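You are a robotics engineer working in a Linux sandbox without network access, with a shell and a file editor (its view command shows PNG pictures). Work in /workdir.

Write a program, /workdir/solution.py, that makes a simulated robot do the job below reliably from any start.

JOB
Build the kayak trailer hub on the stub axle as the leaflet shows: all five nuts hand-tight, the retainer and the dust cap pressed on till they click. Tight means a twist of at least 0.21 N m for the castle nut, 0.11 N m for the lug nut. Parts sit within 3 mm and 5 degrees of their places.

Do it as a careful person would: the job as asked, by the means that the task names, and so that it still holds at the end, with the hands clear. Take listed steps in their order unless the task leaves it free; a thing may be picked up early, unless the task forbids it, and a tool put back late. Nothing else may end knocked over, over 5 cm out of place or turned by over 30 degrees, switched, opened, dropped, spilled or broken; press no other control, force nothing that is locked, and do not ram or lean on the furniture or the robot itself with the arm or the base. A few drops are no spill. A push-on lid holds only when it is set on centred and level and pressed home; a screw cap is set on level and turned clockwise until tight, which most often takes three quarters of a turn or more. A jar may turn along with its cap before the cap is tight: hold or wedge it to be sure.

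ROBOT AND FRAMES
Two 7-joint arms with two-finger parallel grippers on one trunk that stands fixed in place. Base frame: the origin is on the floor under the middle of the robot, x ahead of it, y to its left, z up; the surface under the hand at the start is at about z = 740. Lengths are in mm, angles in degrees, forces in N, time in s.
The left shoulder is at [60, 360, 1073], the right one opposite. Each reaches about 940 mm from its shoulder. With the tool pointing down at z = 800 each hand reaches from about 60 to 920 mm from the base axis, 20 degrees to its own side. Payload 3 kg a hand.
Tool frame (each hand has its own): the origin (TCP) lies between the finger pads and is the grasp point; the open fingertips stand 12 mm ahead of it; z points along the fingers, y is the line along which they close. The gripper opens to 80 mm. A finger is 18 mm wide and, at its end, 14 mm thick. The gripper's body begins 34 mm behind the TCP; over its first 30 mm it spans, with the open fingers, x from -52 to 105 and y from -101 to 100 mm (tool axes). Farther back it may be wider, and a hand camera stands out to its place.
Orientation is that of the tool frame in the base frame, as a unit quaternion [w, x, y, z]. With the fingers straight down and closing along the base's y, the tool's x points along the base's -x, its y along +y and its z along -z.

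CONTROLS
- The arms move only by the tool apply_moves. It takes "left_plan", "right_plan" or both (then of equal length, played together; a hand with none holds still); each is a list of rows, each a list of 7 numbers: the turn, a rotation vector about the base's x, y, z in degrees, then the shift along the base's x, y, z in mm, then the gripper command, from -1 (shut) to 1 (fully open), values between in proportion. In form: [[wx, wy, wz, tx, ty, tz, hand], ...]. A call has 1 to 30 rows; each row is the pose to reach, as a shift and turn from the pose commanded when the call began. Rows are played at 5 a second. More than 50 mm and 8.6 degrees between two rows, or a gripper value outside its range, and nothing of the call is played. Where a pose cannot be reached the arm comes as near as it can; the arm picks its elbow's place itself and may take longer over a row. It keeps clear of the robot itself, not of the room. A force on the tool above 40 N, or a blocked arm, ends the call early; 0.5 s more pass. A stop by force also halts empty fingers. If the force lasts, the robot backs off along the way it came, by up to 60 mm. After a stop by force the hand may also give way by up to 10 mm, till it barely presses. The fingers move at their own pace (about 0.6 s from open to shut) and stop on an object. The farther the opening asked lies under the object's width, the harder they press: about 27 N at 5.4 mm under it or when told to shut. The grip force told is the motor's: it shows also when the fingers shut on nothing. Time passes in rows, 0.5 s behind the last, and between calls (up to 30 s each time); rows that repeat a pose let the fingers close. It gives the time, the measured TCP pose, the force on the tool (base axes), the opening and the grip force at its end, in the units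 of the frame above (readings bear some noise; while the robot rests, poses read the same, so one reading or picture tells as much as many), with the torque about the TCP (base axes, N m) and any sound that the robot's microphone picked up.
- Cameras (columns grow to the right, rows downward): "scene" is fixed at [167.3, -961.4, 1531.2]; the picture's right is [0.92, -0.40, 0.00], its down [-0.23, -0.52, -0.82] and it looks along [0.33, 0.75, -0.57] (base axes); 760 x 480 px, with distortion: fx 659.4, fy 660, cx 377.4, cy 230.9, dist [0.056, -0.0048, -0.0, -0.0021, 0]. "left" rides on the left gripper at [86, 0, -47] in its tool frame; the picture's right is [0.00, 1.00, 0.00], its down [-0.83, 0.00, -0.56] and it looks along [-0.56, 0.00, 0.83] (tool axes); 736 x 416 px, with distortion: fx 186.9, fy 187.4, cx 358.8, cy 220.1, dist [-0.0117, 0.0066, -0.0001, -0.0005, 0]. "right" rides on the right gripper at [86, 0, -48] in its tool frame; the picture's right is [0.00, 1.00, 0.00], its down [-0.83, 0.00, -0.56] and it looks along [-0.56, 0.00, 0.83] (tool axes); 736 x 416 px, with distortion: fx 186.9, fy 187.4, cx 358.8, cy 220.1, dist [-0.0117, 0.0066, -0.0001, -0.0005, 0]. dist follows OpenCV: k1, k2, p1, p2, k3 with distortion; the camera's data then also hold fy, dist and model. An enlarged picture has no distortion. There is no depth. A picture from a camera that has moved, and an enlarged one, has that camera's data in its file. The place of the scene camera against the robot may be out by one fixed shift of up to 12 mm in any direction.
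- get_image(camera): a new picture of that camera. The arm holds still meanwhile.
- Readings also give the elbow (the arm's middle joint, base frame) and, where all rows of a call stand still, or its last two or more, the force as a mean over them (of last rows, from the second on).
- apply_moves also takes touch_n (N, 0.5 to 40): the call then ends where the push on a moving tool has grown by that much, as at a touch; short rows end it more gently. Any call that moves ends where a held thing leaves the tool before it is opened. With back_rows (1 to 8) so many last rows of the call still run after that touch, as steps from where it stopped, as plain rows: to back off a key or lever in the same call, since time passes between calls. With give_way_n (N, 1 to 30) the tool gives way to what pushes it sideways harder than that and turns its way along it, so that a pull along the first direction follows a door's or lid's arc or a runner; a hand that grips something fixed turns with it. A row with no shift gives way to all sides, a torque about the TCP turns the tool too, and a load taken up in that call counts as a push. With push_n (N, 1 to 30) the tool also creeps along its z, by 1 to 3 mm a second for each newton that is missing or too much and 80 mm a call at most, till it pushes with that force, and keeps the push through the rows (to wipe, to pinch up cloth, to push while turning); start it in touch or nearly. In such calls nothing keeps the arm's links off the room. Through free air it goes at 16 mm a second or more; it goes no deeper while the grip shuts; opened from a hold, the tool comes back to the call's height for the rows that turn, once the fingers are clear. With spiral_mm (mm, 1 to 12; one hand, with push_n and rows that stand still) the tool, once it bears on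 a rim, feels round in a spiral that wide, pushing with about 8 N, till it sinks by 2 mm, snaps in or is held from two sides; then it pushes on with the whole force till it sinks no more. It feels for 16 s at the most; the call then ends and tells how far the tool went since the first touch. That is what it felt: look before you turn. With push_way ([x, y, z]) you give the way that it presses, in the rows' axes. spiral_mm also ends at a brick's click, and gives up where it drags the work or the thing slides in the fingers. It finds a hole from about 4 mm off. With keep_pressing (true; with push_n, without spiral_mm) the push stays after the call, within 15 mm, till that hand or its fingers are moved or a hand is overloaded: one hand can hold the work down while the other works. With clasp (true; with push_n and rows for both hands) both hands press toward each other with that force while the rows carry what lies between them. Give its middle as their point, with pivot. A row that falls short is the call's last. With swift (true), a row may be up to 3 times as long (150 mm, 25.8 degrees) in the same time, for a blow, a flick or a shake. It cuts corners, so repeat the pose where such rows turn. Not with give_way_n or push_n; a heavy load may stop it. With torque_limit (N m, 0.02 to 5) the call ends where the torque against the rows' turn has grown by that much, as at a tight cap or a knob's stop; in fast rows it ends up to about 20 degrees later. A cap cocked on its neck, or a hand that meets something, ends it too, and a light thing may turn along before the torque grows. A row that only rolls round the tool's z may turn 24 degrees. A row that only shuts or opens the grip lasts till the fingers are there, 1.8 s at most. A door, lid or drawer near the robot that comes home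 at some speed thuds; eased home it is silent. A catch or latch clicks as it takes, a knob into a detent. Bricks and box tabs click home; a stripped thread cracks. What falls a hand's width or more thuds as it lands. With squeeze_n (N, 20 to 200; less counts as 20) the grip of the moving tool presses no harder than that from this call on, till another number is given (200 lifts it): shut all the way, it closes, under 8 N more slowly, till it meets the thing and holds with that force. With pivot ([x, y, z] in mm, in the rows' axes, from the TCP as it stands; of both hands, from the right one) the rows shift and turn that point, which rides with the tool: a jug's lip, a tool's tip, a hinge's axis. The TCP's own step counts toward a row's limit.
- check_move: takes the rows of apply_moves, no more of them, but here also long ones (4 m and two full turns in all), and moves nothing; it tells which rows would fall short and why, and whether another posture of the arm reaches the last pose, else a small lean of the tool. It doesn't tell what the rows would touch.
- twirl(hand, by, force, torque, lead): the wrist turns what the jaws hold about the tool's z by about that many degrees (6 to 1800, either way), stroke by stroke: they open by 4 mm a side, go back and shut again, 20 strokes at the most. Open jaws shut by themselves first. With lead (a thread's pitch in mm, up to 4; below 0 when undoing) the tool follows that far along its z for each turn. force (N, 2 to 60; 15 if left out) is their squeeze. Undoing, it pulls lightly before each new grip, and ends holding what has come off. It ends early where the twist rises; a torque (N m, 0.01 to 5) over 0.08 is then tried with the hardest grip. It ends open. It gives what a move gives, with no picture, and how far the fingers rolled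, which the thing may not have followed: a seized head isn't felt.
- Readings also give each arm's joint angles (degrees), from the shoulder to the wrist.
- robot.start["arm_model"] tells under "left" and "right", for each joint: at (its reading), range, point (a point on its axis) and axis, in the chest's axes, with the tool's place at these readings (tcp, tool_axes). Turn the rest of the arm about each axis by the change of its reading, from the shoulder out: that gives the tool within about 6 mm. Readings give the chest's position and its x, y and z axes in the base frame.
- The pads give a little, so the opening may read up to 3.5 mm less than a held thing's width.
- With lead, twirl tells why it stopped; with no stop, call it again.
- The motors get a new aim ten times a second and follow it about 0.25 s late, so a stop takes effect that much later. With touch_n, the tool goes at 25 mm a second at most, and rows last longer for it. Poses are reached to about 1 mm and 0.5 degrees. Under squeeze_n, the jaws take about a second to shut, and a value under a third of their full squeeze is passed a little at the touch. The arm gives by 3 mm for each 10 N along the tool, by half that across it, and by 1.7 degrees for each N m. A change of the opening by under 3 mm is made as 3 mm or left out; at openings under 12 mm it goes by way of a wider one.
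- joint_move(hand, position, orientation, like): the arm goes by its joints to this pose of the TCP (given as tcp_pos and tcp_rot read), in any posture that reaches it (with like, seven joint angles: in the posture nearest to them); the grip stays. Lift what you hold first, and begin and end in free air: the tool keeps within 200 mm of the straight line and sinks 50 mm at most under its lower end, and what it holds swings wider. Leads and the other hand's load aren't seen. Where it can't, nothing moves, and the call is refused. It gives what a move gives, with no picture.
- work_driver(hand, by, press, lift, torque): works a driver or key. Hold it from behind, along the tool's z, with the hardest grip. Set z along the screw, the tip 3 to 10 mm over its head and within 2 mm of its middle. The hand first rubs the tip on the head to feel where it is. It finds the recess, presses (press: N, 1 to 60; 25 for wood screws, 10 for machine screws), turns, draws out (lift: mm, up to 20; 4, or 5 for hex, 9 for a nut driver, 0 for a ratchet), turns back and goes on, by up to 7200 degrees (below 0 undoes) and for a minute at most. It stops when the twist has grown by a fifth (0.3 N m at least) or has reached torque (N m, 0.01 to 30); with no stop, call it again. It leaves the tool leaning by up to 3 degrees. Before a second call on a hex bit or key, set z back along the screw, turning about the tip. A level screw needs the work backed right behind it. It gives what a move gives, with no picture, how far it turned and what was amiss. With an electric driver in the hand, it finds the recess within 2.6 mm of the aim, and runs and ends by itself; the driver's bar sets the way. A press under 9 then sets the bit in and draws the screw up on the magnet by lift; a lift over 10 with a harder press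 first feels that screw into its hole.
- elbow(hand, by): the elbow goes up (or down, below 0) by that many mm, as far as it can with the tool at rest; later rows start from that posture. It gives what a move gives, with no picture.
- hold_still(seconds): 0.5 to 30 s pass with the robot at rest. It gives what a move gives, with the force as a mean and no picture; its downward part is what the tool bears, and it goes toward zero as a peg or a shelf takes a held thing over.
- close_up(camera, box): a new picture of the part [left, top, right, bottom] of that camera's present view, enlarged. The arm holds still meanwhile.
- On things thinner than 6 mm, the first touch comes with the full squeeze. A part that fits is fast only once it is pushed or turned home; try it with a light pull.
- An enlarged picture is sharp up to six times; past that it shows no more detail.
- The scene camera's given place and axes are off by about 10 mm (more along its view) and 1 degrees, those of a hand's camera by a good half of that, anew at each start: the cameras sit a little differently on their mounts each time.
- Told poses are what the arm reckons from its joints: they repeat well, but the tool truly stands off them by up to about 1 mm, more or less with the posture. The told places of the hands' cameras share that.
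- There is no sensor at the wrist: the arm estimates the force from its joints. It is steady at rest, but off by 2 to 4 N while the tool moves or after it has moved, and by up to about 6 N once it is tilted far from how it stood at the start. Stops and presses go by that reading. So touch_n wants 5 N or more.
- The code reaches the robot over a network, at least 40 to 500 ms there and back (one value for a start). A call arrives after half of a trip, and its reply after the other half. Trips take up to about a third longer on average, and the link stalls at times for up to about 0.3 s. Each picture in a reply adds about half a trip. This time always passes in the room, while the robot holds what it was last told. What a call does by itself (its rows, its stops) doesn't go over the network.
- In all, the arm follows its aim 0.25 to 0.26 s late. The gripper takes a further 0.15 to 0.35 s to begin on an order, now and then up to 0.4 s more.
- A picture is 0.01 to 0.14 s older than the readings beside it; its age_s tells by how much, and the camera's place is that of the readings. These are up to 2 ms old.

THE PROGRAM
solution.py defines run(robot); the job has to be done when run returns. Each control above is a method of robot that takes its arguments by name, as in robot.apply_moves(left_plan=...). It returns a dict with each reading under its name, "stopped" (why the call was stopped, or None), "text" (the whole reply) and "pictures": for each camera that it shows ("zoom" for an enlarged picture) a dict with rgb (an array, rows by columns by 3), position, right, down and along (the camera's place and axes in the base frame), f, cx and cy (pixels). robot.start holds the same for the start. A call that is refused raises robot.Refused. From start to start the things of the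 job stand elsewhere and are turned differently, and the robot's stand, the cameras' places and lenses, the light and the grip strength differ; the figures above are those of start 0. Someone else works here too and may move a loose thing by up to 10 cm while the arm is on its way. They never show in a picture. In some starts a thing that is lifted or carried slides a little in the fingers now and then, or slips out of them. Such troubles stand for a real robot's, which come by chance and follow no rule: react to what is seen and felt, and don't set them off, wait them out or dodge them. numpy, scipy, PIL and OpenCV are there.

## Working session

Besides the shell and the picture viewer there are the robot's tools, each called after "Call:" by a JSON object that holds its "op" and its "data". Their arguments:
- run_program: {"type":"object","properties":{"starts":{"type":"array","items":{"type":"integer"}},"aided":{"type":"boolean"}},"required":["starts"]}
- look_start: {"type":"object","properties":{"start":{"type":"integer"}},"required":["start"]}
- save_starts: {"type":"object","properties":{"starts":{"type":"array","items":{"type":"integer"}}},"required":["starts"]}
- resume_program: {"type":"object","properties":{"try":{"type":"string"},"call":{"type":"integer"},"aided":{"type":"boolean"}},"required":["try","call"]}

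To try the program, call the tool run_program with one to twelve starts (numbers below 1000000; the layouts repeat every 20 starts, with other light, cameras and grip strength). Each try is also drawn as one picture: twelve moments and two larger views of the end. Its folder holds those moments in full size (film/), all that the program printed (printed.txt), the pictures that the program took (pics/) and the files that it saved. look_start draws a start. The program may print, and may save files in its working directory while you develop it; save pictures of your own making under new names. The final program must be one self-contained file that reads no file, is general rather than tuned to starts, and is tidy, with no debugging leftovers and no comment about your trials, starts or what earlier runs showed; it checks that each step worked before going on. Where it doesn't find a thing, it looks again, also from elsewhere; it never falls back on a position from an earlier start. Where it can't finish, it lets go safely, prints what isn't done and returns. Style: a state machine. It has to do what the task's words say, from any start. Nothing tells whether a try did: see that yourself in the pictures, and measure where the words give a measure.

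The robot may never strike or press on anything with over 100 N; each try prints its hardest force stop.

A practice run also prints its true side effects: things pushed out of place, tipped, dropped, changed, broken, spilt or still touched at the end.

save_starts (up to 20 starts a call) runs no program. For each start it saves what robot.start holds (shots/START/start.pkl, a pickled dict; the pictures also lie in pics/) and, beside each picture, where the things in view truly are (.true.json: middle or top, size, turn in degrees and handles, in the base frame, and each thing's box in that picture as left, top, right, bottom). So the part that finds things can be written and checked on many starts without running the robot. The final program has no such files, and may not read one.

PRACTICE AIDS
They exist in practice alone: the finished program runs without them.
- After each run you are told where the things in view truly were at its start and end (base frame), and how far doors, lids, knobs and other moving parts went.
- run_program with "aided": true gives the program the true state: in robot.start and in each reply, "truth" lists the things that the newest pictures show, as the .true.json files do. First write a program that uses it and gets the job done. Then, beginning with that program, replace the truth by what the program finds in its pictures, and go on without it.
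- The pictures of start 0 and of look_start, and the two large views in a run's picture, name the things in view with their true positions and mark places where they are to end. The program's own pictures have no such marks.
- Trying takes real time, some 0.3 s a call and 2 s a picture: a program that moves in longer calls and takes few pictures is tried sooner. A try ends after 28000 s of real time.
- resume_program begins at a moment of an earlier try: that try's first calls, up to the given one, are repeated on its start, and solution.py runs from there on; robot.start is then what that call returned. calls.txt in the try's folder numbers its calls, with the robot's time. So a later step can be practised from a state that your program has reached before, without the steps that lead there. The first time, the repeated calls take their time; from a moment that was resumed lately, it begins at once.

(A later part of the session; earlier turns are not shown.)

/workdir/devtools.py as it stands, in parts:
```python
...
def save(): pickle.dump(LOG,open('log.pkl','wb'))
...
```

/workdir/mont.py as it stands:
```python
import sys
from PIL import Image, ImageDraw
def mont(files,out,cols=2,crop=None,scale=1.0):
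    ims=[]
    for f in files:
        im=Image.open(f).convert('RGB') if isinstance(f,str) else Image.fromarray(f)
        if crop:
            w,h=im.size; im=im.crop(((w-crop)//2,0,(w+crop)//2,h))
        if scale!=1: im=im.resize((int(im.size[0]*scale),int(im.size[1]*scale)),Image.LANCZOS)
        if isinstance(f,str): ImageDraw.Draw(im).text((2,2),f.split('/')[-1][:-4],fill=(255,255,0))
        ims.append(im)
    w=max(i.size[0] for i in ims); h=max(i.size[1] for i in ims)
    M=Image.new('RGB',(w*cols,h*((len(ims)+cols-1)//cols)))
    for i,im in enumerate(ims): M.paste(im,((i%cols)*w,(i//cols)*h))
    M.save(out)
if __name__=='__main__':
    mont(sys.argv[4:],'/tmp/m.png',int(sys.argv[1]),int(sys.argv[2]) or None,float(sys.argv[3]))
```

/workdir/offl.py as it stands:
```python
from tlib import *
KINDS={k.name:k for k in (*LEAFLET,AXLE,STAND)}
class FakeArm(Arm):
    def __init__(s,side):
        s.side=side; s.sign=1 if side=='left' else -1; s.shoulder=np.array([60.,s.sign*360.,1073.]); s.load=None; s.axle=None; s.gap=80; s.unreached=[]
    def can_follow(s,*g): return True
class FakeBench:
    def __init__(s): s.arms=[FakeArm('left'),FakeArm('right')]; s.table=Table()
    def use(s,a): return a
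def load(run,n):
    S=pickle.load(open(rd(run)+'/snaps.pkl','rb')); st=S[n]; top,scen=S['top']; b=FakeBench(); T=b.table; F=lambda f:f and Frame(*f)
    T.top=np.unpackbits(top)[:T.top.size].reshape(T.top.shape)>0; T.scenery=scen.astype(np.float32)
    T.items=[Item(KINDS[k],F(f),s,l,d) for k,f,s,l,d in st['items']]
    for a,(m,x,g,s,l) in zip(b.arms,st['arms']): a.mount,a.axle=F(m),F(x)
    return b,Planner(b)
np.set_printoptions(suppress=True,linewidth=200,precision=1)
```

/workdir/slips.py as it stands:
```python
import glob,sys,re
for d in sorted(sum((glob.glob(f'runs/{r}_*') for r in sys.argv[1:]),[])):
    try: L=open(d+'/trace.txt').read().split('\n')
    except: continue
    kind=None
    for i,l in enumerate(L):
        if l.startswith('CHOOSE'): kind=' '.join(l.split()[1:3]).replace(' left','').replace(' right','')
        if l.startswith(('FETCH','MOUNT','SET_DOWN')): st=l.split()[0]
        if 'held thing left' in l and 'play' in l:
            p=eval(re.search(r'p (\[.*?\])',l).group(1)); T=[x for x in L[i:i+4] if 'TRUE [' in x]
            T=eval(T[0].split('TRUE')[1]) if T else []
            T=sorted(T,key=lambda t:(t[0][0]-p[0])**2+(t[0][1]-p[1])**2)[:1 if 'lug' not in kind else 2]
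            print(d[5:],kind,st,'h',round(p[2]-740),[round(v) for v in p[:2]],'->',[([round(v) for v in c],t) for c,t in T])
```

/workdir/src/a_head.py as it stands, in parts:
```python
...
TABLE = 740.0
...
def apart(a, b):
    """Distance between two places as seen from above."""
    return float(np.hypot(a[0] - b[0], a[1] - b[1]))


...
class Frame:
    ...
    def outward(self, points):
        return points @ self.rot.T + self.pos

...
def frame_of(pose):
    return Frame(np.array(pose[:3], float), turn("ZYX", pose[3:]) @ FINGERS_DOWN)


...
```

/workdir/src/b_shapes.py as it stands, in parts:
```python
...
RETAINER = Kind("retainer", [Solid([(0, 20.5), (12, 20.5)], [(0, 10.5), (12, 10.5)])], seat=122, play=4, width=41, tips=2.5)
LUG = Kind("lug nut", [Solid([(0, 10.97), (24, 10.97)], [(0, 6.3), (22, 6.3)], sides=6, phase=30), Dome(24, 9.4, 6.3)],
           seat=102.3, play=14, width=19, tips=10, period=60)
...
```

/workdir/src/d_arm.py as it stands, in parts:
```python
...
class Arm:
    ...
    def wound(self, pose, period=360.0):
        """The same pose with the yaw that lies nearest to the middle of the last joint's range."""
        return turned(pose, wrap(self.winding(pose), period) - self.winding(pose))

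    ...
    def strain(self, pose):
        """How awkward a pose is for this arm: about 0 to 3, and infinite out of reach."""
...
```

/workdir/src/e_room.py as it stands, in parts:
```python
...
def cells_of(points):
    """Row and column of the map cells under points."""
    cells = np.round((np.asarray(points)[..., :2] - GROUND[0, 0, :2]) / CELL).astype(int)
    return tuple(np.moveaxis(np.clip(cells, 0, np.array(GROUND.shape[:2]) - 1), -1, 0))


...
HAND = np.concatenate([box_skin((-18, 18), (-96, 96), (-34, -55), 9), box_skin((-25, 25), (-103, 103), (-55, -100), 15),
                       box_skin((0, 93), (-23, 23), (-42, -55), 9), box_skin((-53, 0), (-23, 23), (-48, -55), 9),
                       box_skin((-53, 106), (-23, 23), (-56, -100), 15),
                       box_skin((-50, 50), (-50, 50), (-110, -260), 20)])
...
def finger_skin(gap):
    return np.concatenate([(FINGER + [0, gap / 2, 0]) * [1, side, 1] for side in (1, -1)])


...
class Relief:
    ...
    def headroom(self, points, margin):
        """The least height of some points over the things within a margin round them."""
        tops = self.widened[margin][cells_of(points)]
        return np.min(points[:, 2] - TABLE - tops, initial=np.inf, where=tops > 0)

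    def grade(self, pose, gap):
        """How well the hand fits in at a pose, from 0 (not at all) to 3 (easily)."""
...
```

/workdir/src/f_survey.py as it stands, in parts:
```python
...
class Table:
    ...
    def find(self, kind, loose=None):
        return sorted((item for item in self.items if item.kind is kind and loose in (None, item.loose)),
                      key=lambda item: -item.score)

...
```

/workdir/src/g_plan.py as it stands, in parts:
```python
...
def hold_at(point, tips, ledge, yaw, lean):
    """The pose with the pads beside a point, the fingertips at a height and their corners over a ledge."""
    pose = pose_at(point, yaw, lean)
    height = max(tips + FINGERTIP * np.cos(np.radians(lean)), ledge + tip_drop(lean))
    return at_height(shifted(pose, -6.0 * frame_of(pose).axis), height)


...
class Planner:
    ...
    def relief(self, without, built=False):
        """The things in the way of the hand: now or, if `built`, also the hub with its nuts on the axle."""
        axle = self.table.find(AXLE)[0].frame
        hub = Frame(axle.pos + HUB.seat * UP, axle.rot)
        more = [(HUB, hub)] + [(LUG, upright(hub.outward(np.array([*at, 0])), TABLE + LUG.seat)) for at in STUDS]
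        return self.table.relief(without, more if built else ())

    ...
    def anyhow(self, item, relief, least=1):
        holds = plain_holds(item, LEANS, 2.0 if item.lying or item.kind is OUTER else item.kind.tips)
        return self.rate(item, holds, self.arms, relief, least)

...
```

```bash
cd /workdir; cat tlib.py ed.py; for r in 25 29 31; do grep -n "^CHOOSE" runs/041_start$r*/trace.txt | tail -22 | head -8; done; grep -n "^FETCH" runs/041_start29*/trace.txt | tail -3
```

```text
import pickle, numpy as np, cv2, glob, json
src=''.join(open(f).read() for f in sorted(glob.glob('/workdir/src/[a-y]_*.py')))
exec(compile(src,'core','exec'))
from mont import mont
def overlay(v,shape,frame,screens=(),im=None,text=''):
    im=(255*(v.rgb/255.)**.7).astype(np.uint8).copy() if im is None else im
    P,D=shape.edges(frame,v.camera.pos,1.5,screens)
    for u in v.project(frame.outward(P)): cv2.circle(im,(int(round(u[0])),int(round(u[1]))),1,(0,255,0),-1) if v.pixel_size(frame.pos)<.4 else cv2.circle(im,(int(round(u[0])),int(round(u[1]))),0,(0,255,0),-1)
    if text: cv2.putText(im,text,(150,14),0,.5,(255,255,0))
    return im
def views(d,tag):
    out=[]
    for e in pickle.load(open(d+'/log.pkl','rb')):
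        if tag is None or e['tag'] in tag.split(','):
            if 'png' in e: e['rgb']=cv2.imdecode(e['png'],1)
            v=View(e,Frame(e['campos'],e['camrot'])); v.tool=Frame(e['toolpos'],e['toolrot']); v.entry=e; out.append(v)
    return out
def rd(n): return glob.glob(f'/workdir/runs/{n}*')[0]
def sub(p,a,b):
    p='/workdir/'+p; s=open(p).read(); assert s.count(a)==1,(p,a,s.count(a)); open(p,'w').write(s.replace(a,b))
def between(p,a,b,new):
    p='/workdir/'+p; s=open(p).read(); i=s.index(a); j=s.index(b,i) if b else len(s); open(p,'w').write(s[:i]+new+s[j:])
A,S,V,D,R,F,G,H,M=['src/%s.py'%n for n in 'a_head b_shapes c_vision d_arm e_room f_survey g_plan h_skills z_main'.split()]
412:CHOOSE lug nut right [ 590. -330.  754.    3.    0.    0.] cost -0.0 put [ 590. -330.  755.    3.    0.    0.] cpu 0.3 [ 16.  27. -11. 130.  12.  24.  -8.]
421:CHOOSE lug nut right [ 589. -330.  754.    3.    0.    0.] cost -0.0 put [ 590. -330.  755.    3.    0.    0.] cpu 0.3 [ 15.  27. -11. 130.  11.  24.  -8.]
430:CHOOSE lug nut right [ 589. -330.  754.    3.    0.    0.] cost -0.0 put [ 590. -330.  755.    3.    0.    0.] cpu 0.3 [ 16.  27. -11. 130.  12.  24.  -8.]
439:CHOOSE lug nut right [ 589. -330.  754.    3.    0.    0.] cost -0.0 put [ 590. -330.  755.    3.    0.    0.] cpu 0.3 [ 17.  27. -12. 130.  13.  24.  -9.]
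448:CHOOSE lug nut right [ 589. -330.  754.    3.    0.    0.] cost -0.0 put [ 590. -330.  755.    3.    0.    0.] cpu 0.3 [ 16.  27. -11. 130.  12.  24.  -8.]
457:CHOOSE lug nut right [ 590. -330.  754.    3.    0.    0.] cost -0.0 put [ 590. -330.  755.    3.    0.    0.] cpu 0.3 [ 16.  27. -12. 130.  13.  24.  -9.]
466:CHOOSE lug nut right [ 590. -330.  754.    3.    0.    0.] cost -0.0 put [ 590. -330.  755.    3.    0.    0.] cpu 0.3 [ 17.  27. -12. 130.  13.  24.  -9.]
475:CHOOSE lug nut right [ 589. -330.  754.    3.    0.    0.] cost -0.0 put [ 590. -330.  755.    3.    0.    0.] cpu 0.3 [ 16.  27. -12. 130.  12.  24.  -8.]
234:CHOOSE lug nut left [619. 390. 754.   3.   0.   0.] cost -0.0 put [620. 390. 755.   3.   0.   0.] cpu 0.3 [ 20.  32. -22. 123.  24.  29. -17.]
243:CHOOSE lug nut left [620. 390. 754.   3.   0.   0.] cost -0.0 put [620. 390. 755.   3.   0.   0.] cpu 0.3 [ 20.  32. -22. 123.  24.  29. -16.]
252:CHOOSE lug nut left [619. 390. 754.   3.   0.   0.] cost -0.0 put [620. 390. 755.   3.   0.   0.] cpu 0.3 [ 21.  32. -23. 123.  25.  30. -17.]
261:CHOOSE lug nut left [619. 390. 754.   3.   0.   0.] cost -0.0 put [620. 390. 755.   3.   0.   0.] cpu 0.3 [ 21.  32. -22. 123.  24.  29. -17.]
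270:CHOOSE lug nut left [619. 390. 754.   3.   0.   0.] cost -0.0 put [620. 390. 755.   3.   0.   0.] cpu 0.3 [ 21.  32. -22. 123.  24.  30. -16.]
279:CHOOSE lug nut left [620. 390. 754.   3.   0.   0.] cost -0.0 put [620. 390. 755.   3.   0.   0.] cpu 0.3 [ 22.  32. -23. 123.  25.  30. -17.]
288:CHOOSE lug nut left [619. 390. 754.   3.   0.   0.] cost -0.0 put [620. 390. 755.   3.   0.   0.] cpu 0.3 [ 22.  32. -23. 123.  25.  30. -17.]
297:CHOOSE lug nut left [619. 390. 754.   3.   0.   0.] cost -0.0 put [620. 390. 755.   3.   0.   0.] cpu 0.3 [ 22.  32. -23. 123.  25.  30. -17.]
370:CHOOSE lug nut right [ 739. -359.  754.  -45.    0.    0.] cost 0.2 put [ 770. -330.  755.  -43.    0.    0.] cpu 0.3 [ 10.  45. -12.  95.  13.  41.  38.]
380:CHOOSE lug nut right [ 769. -329.  754.  -42.    0.    0.] cost 0.2 put [ 770. -330.  755.    2.    0.    0.] cpu 0.3 [ 11.  50. -11.  85.  11.  46.  39.]
389:CHOOSE lug nut right [ 768. -330.  754.    2.    0.    0.] cost -0.0 put [ 770. -330.  755.    2.    0.    0.] cpu 0.3 [ 5. 50. -3. 86.  3. 45. -1.]
398:CHOOSE lug nut right [ 769. -330.  754.    2.    0.    0.] cost -0.0 put [ 770. -330.  755.    2.    0.    0.] cpu 0.3 [ 5. 49. -3. 86.  3. 45. -1.]
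407:CHOOSE lug nut right [ 769. -330.  754.    3.    0.    0.] cost -0.0 put [ 770. -330.  755.    2.    0.    0.] cpu 0.3 [ 4. 50. -2. 86.  2. 45. -1.]
416:CHOOSE lug nut right [ 768. -330.  754.    2.    0.    0.] cost -0.0 put [ 770. -330.  755.    2.    0.    0.] cpu 0.3 [ 4. 50. -2. 86.  2. 45. -1.]
425:CHOOSE lug nut right [ 769. -330.  754.    3.    0.    0.] cost -0.0 put [ 770. -330.  755.    2.    0.    0.] cpu 0.3 [ 4. 49. -2. 86.  2. 44. -0.]
434:CHOOSE lug nut right [ 769. -330.  754.    3.    0.    0.] cost -0.0 put [ 770. -330.  755.    2.    0.    0.] cpu 0.3 [ 5. 50. -3. 86.  4. 45. -1.]
406:FETCH call 984 t 1349.7 lug nut
415:FETCH call 1007 t 1377.9 lug nut
424:FETCH call 1030 t 1405.3 lug nut
```

```bash
cd /workdir; cat > t_.py <<'E'
from offl import *
b,p=load('041_start26',1166)
for i in b.table.items: print(i.kind.name,i.middle,i.loose,round(i.frame.tilt),round(i.frame.yaw))
it=[i for i in b.table.find(LUG,loose=True) if apart(i.middle,(577,-135))<20][0]
rel=p.relief([it])
for tips in (10,14,17):
  for lean in (-38,-35,-33,-30,45,48,52,55,58):
    out=[]
    for yaw in it.frame.yaw+90+np.arange(0,360,30):
        pose=hold_at(it.middle,TABLE+tips,TABLE+.8,yaw,lean); t=frame_of(pose)
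        f,h=t.outward(finger_skin(31)),t.outward(HAND)
        out.append((round(min(rel.headroom(h,6),99)),round(min(99,rel.headroom(f,2))),round(h[:,2].min()-TABLE),round(yaw),rel.grade(pose,31),[round(min(a.strain(a.wound(pose)),99),1) for a in b.arms]))
    print(tips,lean,sorted(out,reverse=True)[:3])
E
python3 t_.py; python3 slips.py 041; python3 slips.py 039 | tail -30
```

```text
grease seal [600.9 -50.3 780.1] False 6 1
castle nut [600.2 -50.3 861.4] False 0 2
stub axle [600.1 -50.3 809.3] False 0 0
retainer [600.  -50.1 868.2] False 0 3
inner bearing [600.1 -50.5 845. ] False 1 1
outer bearing [599.7 -50.2 844.2] False 0 3
lug nut [634.3 -12.8 858. ] False 0 17
washer [600.5 -49.9 852.7] False 0 2
washer stand [ 703.5 -181.7  752. ] False 0 0
hub [600.2 -50.1 817.4] False 0 2
dust cap [ 702.9 -400.6  756.5] True 0 0
lug nut [563.3 -14.7 858.1] False 0 -13
lug nut [637.1 -84.  859.2] False 0 -14
lug nut [ 576.9 -135.5  755.1] True 0 13
10 -38 [(27, 99, -5, 433, 0, [99, np.float64(1.1)]), (23, 99, -5, 103, 0, [99, np.float64(1.5)]), (-12, 5, -5, 403, 0, [np.float64(5.1), np.float64(0.5)])]
10 -35 [(29, 99, 1, 433, 0, [99, np.float64(1.1)]), (-12, 99, 1, 103, 0, [99, np.float64(1.5)]), (-12, 5, 1, 403, 0, [np.float64(5.0), np.float64(0.5)])]
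10 -33 [(31, 99, 5, 433, 0, [99, np.float64(1.0)]), (-13, 99, 5, 103, 0, [99, np.float64(1.4)]), (-13, 5, 5, 403, 0, [np.float64(4.9), np.float64(0.4)])]
10 -30 [(-13, 99, 10, 433, np.int64(0), [99, np.float64(1.0)]), (-18, 99, 10, 103, np.int64(0), [99, np.float64(1.3)]), (-18, 5, 10, 403, np.int64(0), [np.float64(4.8), np.float64(0.4)])]
10 45 [(-6, 99, 15, 283, np.int64(0), [99, np.float64(5.8)]), (-6, 6, 15, 223, np.int64(0), [np.float64(2.7), 99]), (-10, 99, 15, 253, np.int64(0), [99, 99])]
10 48 [(7, 99, 11, 253, np.int64(1), [99, 99]), (-5, 99, 11, 283, np.int64(0), [99, np.float64(5.9)]), (-5, 6, 11, 223, np.int64(0), [np.float64(2.9), 99])]
10 52 [(15, 99, 5, 253, np.int64(1), [99, 99]), (8, 99, 5, 283, np.int64(1), [99, np.float64(6.0)]), (1, 6, 5, 223, np.int64(0), [np.float64(3.0), 99])]
10 55 [(21, 99, 1, 253, 0, [99, 99]), (8, 7, 1, 223, 0, [np.float64(3.1), 99]), (4, 99, 1, 283, 0, [99, np.float64(6.0)])]
10 58 [(19, 99, -3, 253, 0, [99, 99]), (16, 7, -3, 223, 0, [np.float64(3.3), 99]), (0, 99, -3, 283, 0, [99, np.float64(6.1)])]
14 -38 [(31, 99, -1, 433, 0, [99, np.float64(1.1)]), (27, 99, -1, 103, 0, [99, np.float64(1.5)]), (-8, 9, -1, 403, 0, [np.float64(5.1), np.float64(0.5)])]
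14 -35 [(33, 99, 5, 433, 0, [99, np.float64(1.1)]), (-8, 99, 5, 103, 0, [99, np.float64(1.5)]), (-8, 9, 5, 403, 0, [np.float64(5.0), np.float64(0.5)])]
14 -33 [(35, 99, 9, 433, np.int64(1), [99, np.float64(1.0)]), (-9, 99, 9, 103, np.int64(0), [99, np.float64(1.4)]), (-9, 9, 9, 403, np.int64(0), [np.float64(4.9), np.float64(0.4)])]
14 -30 [(-9, 99, 14, 433, np.int64(0), [99, np.float64(1.0)]), (-14, 99, 14, 103, np.int64(0), [99, np.float64(1.3)]), (-14, 9, 14, 403, np.int64(0), [np.float64(4.8), np.float64(0.4)])]
14 45 [(-2, 99, 19, 283, np.int64(0), [99, np.float64(5.8)]), (-2, 10, 19, 223, np.int64(0), [np.float64(2.7), 99]), (-6, 99, 19, 253, np.int64(0), [99, 99])]
14 48 [(11, 99, 15, 253, np.int64(1), [99, 99]), (-1, 99, 15, 283, np.int64(0), [99, np.float64(5.9)]), (-1, 10, 15, 223, np.int64(0), [np.float64(2.8), 99])]
14 52 [(19, 99, 9, 253, np.int64(2), [99, 99]), (12, 99, 9, 283, np.int64(1), [99, np.float64(6.0)]), (5, 10, 9, 223, np.int64(1), [np.float64(3.0), 99])]
14 55 [(25, 99, 5, 253, 0, [99, 99]), (12, 11, 5, 223, 0, [np.float64(3.1), 99]), (8, 99, 5, 283, 0, [99, np.float64(6.0)])]
14 58 [(23, 99, 1, 253, 0, [99, 99]), (20, 11, 1, 223, 0, [np.float64(3.2), 99]), (4, 99, 1, 283, 0, [99, np.float64(6.1)])]
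17 -38 [(34, 99, 2, 433, 0, [99, np.float64(1.1)]), (30, 99, 2, 103, 0, [99, np.float64(1.5)]), (-5, 12, 2, 403, 0, [np.float64(5.1), np.float64(0.5)])]
17 -35 [(36, 99, 8, 433, np.int64(1), [99, np.float64(1.1)]), (-5, 99, 8, 103, np.int64(0), [99, np.float64(1.5)]), (-5, 12, 8, 403, np.int64(0), [np.float64(5.0), np.float64(0.5)])]
17 -33 [(38, 99, 12, 433, np.int64(1), [99, np.float64(1.0)]), (-6, 99, 12, 103, np.int64(0), [99, np.float64(1.4)]), (-6, 12, 12, 403, np.int64(0), [np.float64(4.9), np.float64(0.4)])]
17 -30 [(-6, 99, 17, 433, np.int64(0), [99, np.float64(1.0)]), (-11, 99, 17, 103, np.int64(0), [99, np.float64(1.3)]), (-11, 12, 17, 403, np.int64(0), [np.float64(4.8), np.float64(0.4)])]
17 45 [(1, 99, 22, 283, np.int64(0), [99, np.float64(5.8)]), (1, 13, 22, 223, np.int64(0), [np.float64(2.7), 99]), (-3, 99, 22, 253, np.int64(0), [99, 99])]
17 48 [(14, 99, 18, 253, np.int64(1), [99, 99]), (2, 99, 18, 283, np.int64(0), [99, np.float64(5.9)]), (2, 13, 18, 223, np.int64(0), [np.float64(2.8), 99])]
17 52 [(22, 99, 12, 253, np.int64(2), [99, 99]), (15, 99, 12, 283, np.int64(1), [99, np.float64(6.0)]), (8, 13, 12, 223, np.int64(1), [np.float64(3.0), 99])]
17 55 [(28, 99, 8, 253, np.int64(2), [99, 99]), (15, 14, 8, 223, np.int64(1), [np.float64(3.1), 99]), (11, 99, 8, 283, np.int64(1), [99, np.float64(6.0)])]
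17 58 [(26, 99, 4, 253, 0, [99, 99]), (23, 14, 4, 223, 0, [np.float64(3.2), 99]), (7, 99, 4, 283, 0, [99, np.float64(6.1)])]
041_start17 lug nut SET_DOWN h 51 [660, 338] -> [([657, 364, 750], 90), ([560, 341, 749], 90)]
041_start17 lug nut FETCH h 38 [570, 299] -> [([560, 300, 750], 90), ([657, 364, 750], 90)]
041_start17 lug nut MOUNT h 117 [525, 87] -> [([539, 117, 750], 90), ([600, 0, 863], 0)]
041_start17 lug nut FETCH h 44 [588, 211] -> [([586, 208, 755], 0), ([657, 364, 750], 90)]
041_start17 lug nut SET_DOWN h 52 [598, 445] -> [([591, 399, 750], 90), ([565, 38, 857], 0)]
041_start24 lug nut SET_DOWN h 52 [585, -182] -> [([586, -158, 750], 90), ([532, 61, 857], 0)]
041_start24 lug nut SET_DOWN h 51 [589, 303] -> [([597, 286, 750], 90), ([500, 100, 863], 0)]
041_start25 retainer MOUNT h 44 [558, -219] -> [([509, -265, 746], 0)]
041_start25 lug nut FETCH h 36 [590, -329] -> [([590, -324, 750], 90), ([636, -36, 857], 0)]
041_start26 lug nut MOUNT h 178 [567, -90] -> [([576, -134, 755], 0), ([600, -50, 863], 0)]
041_start26 lug nut SET_DOWN h 52 [568, 125] -> [([561, 84, 750], 90), ([497, 94, 749], 90)]
041_start26 lug nut MOUNT h 116 [500, 14] -> [([479, 28, 755], 0), ([563, -15, 857], 0)]
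041_start27 inner bearing MOUNT h 44 [580, 298] -> [([601, 351, 748], 0)]
041_start33 inner bearing MOUNT h 119 [546, 174] -> [([542, 183, 748], 0)]
041_start33 lug nut SET_DOWN h 51 [614, 478] -> [([595, 483, 750], 90), ([498, 404, 749], 90)]
041_start33 lug nut FETCH h 44 [558, -121] -> [([554, -119, 755], 0), ([565, 62, 857], 0)]
041_start33 lug nut SET_DOWN h 51 [584, 412] -> [([602, 431, 755], 0), ([563, 134, 857], 0)]
041_start6 castle nut MOUNT h 88 [500, -129] -> [([503, -128, 749], 0)]
041_start6 lug nut SET_DOWN h 57 [482, 93] -> [([522, 94, 750], 90), ([600, -50, 863], 0)]
039_start23 inner bearing MOUNT h 164 [524, -60] -> [([572, -46, 752], 167)]
039_start23 castle nut FETCH h 40 [391, 2] -> [([392, 3, 749], 0)]
039_start23 lug nut MOUNT h 156 [426, -27] -> [([426, -90, 750], 90), ([500, -50, 862], 0)]
039_start23 lug nut MOUNT h 42 [539, -333] -> [([603, -354, 755], 0), ([426, -90, 750], 90)]
039_start23 lug nut MOUNT h 134 [501, -168] -> [([522, -212, 755], 0), ([426, -90, 750], 90)]
039_start6 retainer SET_DOWN h 81 [779, -195] -> [([592, 363, 786], 0)]
```

```bash
cd /workdir; grep -n "cannot follow\|^CHOOSE retainer\|^FETCH.*retainer" runs/041_start17*/trace.txt | cut -c1-220 | head -30; grep -c "cannot follow" runs/04*/trace.txt runs/039*/trace.txt | tr '\n' ' '
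```

```text
170:   cannot follow left [array([799.,  27., 855., -30., -20.,   0.]), array([799.,  27., 810., -30., -20.,   0.])]
171:   cannot follow left [array([798.,  28., 856., -30., -30.,   0.]), array([798.,  28., 811., -30., -30.,   0.])]
172:   cannot follow left [array([ 799.,   25.,  855., -150.,   20.,    0.]), array([ 799.,   25.,  810., -150.,   20.,    0.])]
173:   cannot follow left [array([ 799.,   26.,  855., -180.,   20.,    0.]), array([ 799.,   26.,  810., -180.,   20.,    0.])]
174:   cannot follow left [array([ 798.,   26.,  856., -165.,   30.,    0.]), array([ 798.,   26.,  811., -165.,   30.,    0.])]
175:CHOOSE retainer left [ 798.   26.  756. -180.   30.    0.] cost 4.0 put [623. 209. 756. -15.  30.   0.] cpu 0.6 [  6.  -5. -19. 122.  -2.  62. -12.]
176:FETCH call 416 t 573.5 retainer
201:   cannot follow left [array([799.,  28., 855., -45., -20.,   0.]), array([799.,  28., 810., -45., -20.,   0.])]
202:   cannot follow right [array([797.,  26., 856., 180.,  30.,   0.]), array([797.,  26., 811., 180.,  30.,   0.])]
203:   cannot follow right [array([798.,  24., 856.,  45., -30.,   0.]), array([798.,  24., 811.,  45., -30.,   0.])]
204:   cannot follow left [array([ 798.,   27.,  855., -195.,   20.,    0.]), array([ 798.,   27.,  810., -195.,   20.,    0.])]
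205:   cannot follow right [array([798.,  26., 855., 195.,  20.,   0.]), array([798.,  26., 810., 195.,  20.,   0.])]
206:   cannot follow right [array([798.,  25., 855.,  30., -20.,   0.]), array([798.,  25., 810.,  30., -20.,   0.])]
207:   cannot follow right [array([799.,  25., 855.,  45., -20.,   0.]), array([799.,  25., 810.,  45., -20.,   0.])]
208:CHOOSE retainer left [798.  28. 756. -45. -30.   0.] cost 5.8 put [737. 151. 756. -17. -30.   0.] cpu 0.6 [ 29.  -6. -41. 122.  -4.  62. -10.]
209:FETCH call 455 t 621.0 retainer
217:CHOOSE retainer left [739. 150. 754. -17.   0.   0.] cost 0.0 put None cpu 0.0 [ 20.  45.   0. 109.  26.  -4. -22.]
218:FETCH call 479 t 655.2 retainer
251:   cannot follow left [array([ 415., -257.,  857., -205.,   50.,    0.]), array([ 415., -257.,  812., -205.,   50.,    0.])]
464:   cannot follow left [array([ 550.,  205.,  857., -152.,   50.,    0.]), array([ 550.,  205.,  812., -152.,   50.,    0.])]
466:   cannot follow right [array([550., 205., 857., 208.,  50.,   0.]), array([550., 205., 812., 208.,  50.,   0.])]
runs/040_start17/trace.txt:0 runs/041_start14/trace.txt:0 runs/041_start17/trace.txt:15 runs/041_start24/trace.txt:1 runs/041_start25/trace.txt:1 runs/041_start26/trace.txt:0 runs/041_start27/trace.txt:1 runs/041_start28/trace.txt:0 runs/041_start29/trace.txt:2 runs/041_start31/trace.txt:6 runs/041_start33/trace.txt:10 runs/041_start35/trace.txt:2 runs/041_start6/trace.txt:1 runs/039_start14/trace.txt:0 runs/039_start17/trace.txt:0 runs/039_start18/trace.txt:0 runs/039_start20/trace.txt:0 runs/039_start21/trace.txt:0 runs/039_start22/trace.txt:2 runs/039_start23/trace.txt:2 runs/039_start30/trace.txt:0 runs/039_start32/trace.txt:0 runs/039_start5/trace.txt:0 runs/039_start6/trace.txt:0 runs/039_start9/trace.txt:0 
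```

```bash
cd /workdir; ls runs/041_start17*/ runs/041_start17*/film | head -40; grep -n "item retainer\|retainer" runs/041_start17*/trace.txt | head -20 | cut -c1-200; grep -n "item retainer" runs/039_start17*/trace.txt | head -3
```

```text
runs/041_start17/:
calls.txt
film
film.png
log.pkl
pics
printed.txt
snaps.pkl
solution.py
trace.txt

runs/041_start17/film:
00_0s.png
01_76s.png
02_127s.png
03_255s.png
04_400s.png
05_631s.png
06_779s.png
07_1066s.png
08_1290s.png
09_1614s.png
10_1877s.png
11_2121s.png
18:   item retainer [801.   26.3 746. ] tilt 0 yaw 0 score 0.85
175:CHOOSE retainer left [ 798.   26.  756. -180.   30.    0.] cost 4.0 put [623. 209. 756. -15.  30.   0.] cpu 0.6 [  6.  -5. -19. 122.  -2.  62. -12.]
176:FETCH call 416 t 573.5 retainer
177:   fit 75 pick retainer [800.1   26.14 740.38] tilt 0.0 yaw -0.0 score 0.81
181:RECOVER call 423 t 587.5 retainer
182:SEARCH call 429 t 595.3 retainer
185:RECOVER call 432 t 599.0 retainer
186:SEARCH call 438 t 605.2 retainer
195:   item retainer [800.   26.1 746. ] tilt 0 yaw -0 score 0.85
208:CHOOSE retainer left [798.  28. 756. -45. -30.   0.] cost 5.8 put [737. 151. 756. -17. -30.   0.] cpu 0.6 [ 29.  -6. -41. 122.  -4.  62. -10.]
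209:FETCH call 455 t 621.0 retainer
210:   fit 77 pick retainer [800.99  26.07 740.41] tilt 0.1 yaw 0.0 score 0.84
211:   fit 78 in_hand retainer [801.22  26.56 762.26] tilt 0.6 yaw 0.1 score 0.99
213:SET_DOWN call 468 t 640.5 retainer
214:   fit 79 in_hand retainer [739.24 150.31 766.3 ] tilt 0.4 yaw 27.9 score 0.99
217:CHOOSE retainer left [739. 150. 754. -17.   0.   0.] cost 0.0 put None cpu 0.0 [ 20.  45.   0. 109.  26.  -4. -22.]
218:FETCH call 479 t 655.2 retainer
219:   fit 80 pick retainer [738.79 150.98 740.75] tilt 0.0 yaw 27.7 score 0.83
220:   fit 81 in_hand retainer [738.75 150.62 762.11] tilt 0.2 yaw 27.9 score 0.94
222:MOUNT call 491 t 669.6 retainer
18:   item retainer [801.4  26.4 746. ] tilt 0 yaw 0 score 0.85
53:   item retainer [801.4  26.4 746. ] tilt 0 yaw 0 score 0.85
```

View /workdir/runs/041_start17/film/05_631s.png

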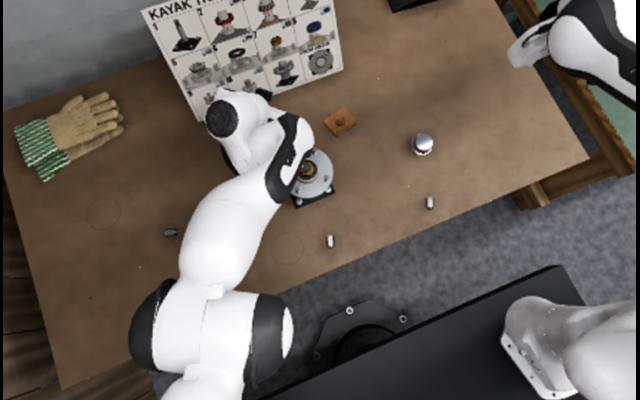

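```bash
cd /workdir; cat > t_.py <<'E'
from offl import *
b,p=load('041_start17',416)
for i in b.table.items: print(i.kind.name,i.middle,i.loose)
for y in range(-150,200,25):
    r,c=cells_of(np.array([600,y,0.]));col=b.table.scenery[:,c]; print(y, 200+2*np.argmax(col>0), end='; ')
it=b.table.find(RETAINER)[0]; rel=p.relief([it])
print()
for e in p.anyhow(it,rel)[:30]: print(e.arm.side,e.grasp,round(e.cost,1),rel.grade(e.grasp,53))
E
python3 t_.py; grep -n "^CHOOSE retainer" runs/03*_start17*/trace.txt | cut -c1-200
```

```text
outer bearing [599.7   0.6 851.1] False
inner bearing [600.5   0.3 793.1] False
lug nut [434.2   9.2 749.5] True
hub [599.8   0.2 817.4] False
stub axle [599.7   0.1 809.4] False
washer [600.3  -0.7 859. ] False
washer stand [ 719.9 -143.9  752. ] False
grease seal [599.6   0.3 780.1] False
retainer [801.   26.3 746. ] True
castle nut [600.    0.2 860.7] False
lug nut [ 424.  -261.4  749.5] True
dust cap [ 573.7 -316.   756.5] True
lug nut [560.2 342.4 749.5] True
lug nut [613.2 368.1 749.5] True
-150 850; -125 856; -100 856; -75 858; -50 858; -25 858; 0 860; 25 860; 50 860; 75 862; 100 862; 125 862; 150 858; 175 860; 
left [799.2  27.3 755.2 -30.  -20.    0. ] 2.0 3
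left [798.4  27.8 755.7 -30.  -30.    0. ] 2.4 3
left [ 799.2   25.3  755.2 -150.    20.     0. ] 3.4 3
left [ 799.    26.3  755.2 -180.    20.     0. ] 3.5 3
left [ 798.1   25.5  755.7 -165.    30.     0. ] 3.8 3
left [ 798.    26.3  755.7 -180.    30.     0. ] 4.0 3
right [798.   26.3 755.7 180.   30.    0. ] 4.2 3
left [ 799.    25.8  755.2 -165.    20.     0. ] 4.7 2
right [798.9  24.2 755.7  45.  -30.    0. ] 4.7 2
left [799.   26.9 755.2 -15.  -20.    0. ] 5.1 1
left [799.6  27.8 755.2 -45.  -20.    0. ] 5.3 1
right [798.1  25.5 755.7 195.   30.    0. ] 5.4 3
right [799.2  25.3 755.2  30.  -20.    0. ] 5.5 1
left [ 798.4   24.8  755.7 -150.    30.     0. ] 5.6 2
right [799.6  24.9 755.2  45.  -20.    0. ] 5.7 1
left [798.9  28.4 755.7 -45.  -30.    0. ] 5.8 1
right [798.1  27.1 755.7 165.   30.    0. ] 5.8 2
left [799.2  25.3 755.2  30.  -20.    0. ] 6.1 1
left [ 799.    26.9  755.2 -195.    20.     0. ] 6.3 2
left [ 799.2   27.3  755.2 -210.    20.     0. ] 6.3 3
right [799.2  25.3 755.2 210.   20.    0. ] 6.5 3
right [799.   25.8 755.2 195.   20.    0. ] 6.5 2
left [ 798.4   27.8  755.7 -210.    30.     0. ] 6.7 3
left [ 798.1   27.1  755.7 -195.    30.     0. ] 6.7 2
right [798.4  24.8 755.7 210.   30.    0. ] 8.3 2
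left [ 797.3   28.4  755.6 -210.    45.     0. ] 10.6 1
```

```bash
cd /workdir; python3 - <<'E'
from PIL import Image
fs=['runs/041_start17/film/00_0s.png','runs/041_start17/film/03_255s.png','runs/041_start17/film/04_400s.png','runs/041_start17/film/08_1290s.png']
ims=[Image.open(f).convert('RGB') for f in fs]
W,H=ims[0].size
m=Image.new('RGB',(2*W,2*H))
for i,im in enumerate(ims): m.paste(im,((i%2)*W,(i//2)*H))
m.save('/tmp/m.png')
import pickle,glob
s=pickle.load(open(sorted(glob.glob('shots/*/start.pkl'))[0],'rb'))
print(s['arm_model'])
E
```

```text
{'left': {'at': [14.57, 13.01, 5.14, 88.47, -1.19, 78.56, 19.8], 'range': [[-164.0, 164.0], [-99.0, 99.0], [-164.0, 164.0], [6.0, 174.0], [-164.0, 164.0], [-33.0, 179.0], [-209.0, 119.0]], 'point': [[60.0, 360.0, 0.0], [60.0, 360.0, 0.0], [128.9, 342.1, 307.9], [204.5, 314.8, 289.4], [574.6, 183.4, 294.2], [574.6, 183.4, 294.2], [657.4, 153.6, 187.2]], 'axis': [[0.0, 0.0, -1.0], [0.2515, 0.9679, 0.0], [-0.2179, 0.0566, -0.9743], [0.3349, 0.942, -0.0202], [-0.9222, 0.3321, 0.1981], [0.3389, 0.9408, 0.0003], [-0.0003, -0.0002, 1.0]], 'slides': [False, False, False, False, False, False, False], 'tcp': [657.4, 153.6, 87.2], 'tool_axes': [[-1.0, 0.0001, -0.0003], [0.0001, 1.0, 0.0002], [0.0003, 0.0002, -1.0]]}, 'right': {'at': [6.15, -13.03, 6.01, 123.42, 1.44, 69.56, 11.53], 'range': [[-164.0, 164.0], [-99.0, 99.0], [-164.0, 164.0], [6.0, 174.0], [-164.0, 164.0], [-33.0, 179.0], [-209.0, 119.0]], 'point': [[60.0, -360.0, 0.0], [60.0, -360.0, 0.0], [-10.8, -367.6, 307.9], [67.7, -350.5, 326.4], [448.1, -271.0, 269.5], [448.1, -271.0, 269.5], [534.3, -253.4, 162.4]], 'axis': [[0.0, 0.0, 1.0], [-0.1071, 0.9943, 0.0], [-0.2242, -0.0241, 0.9743], [-0.2079, 0.9779, -0.0236], [0.9182, 0.1868, -0.3494], [-0.1993, 0.9799, 0.0], [-0.0002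, 0.0, -1.0]], 'slides': [False, False, False, False, False, False, False], 'tcp': [534.3, -253.4, 62.4], 'tool_axes': [[-1.0, 0.0005, 0.0003], [0.0005, 1.0, 0.0], [-0.0002, 0.0, -1.0]]}}
```

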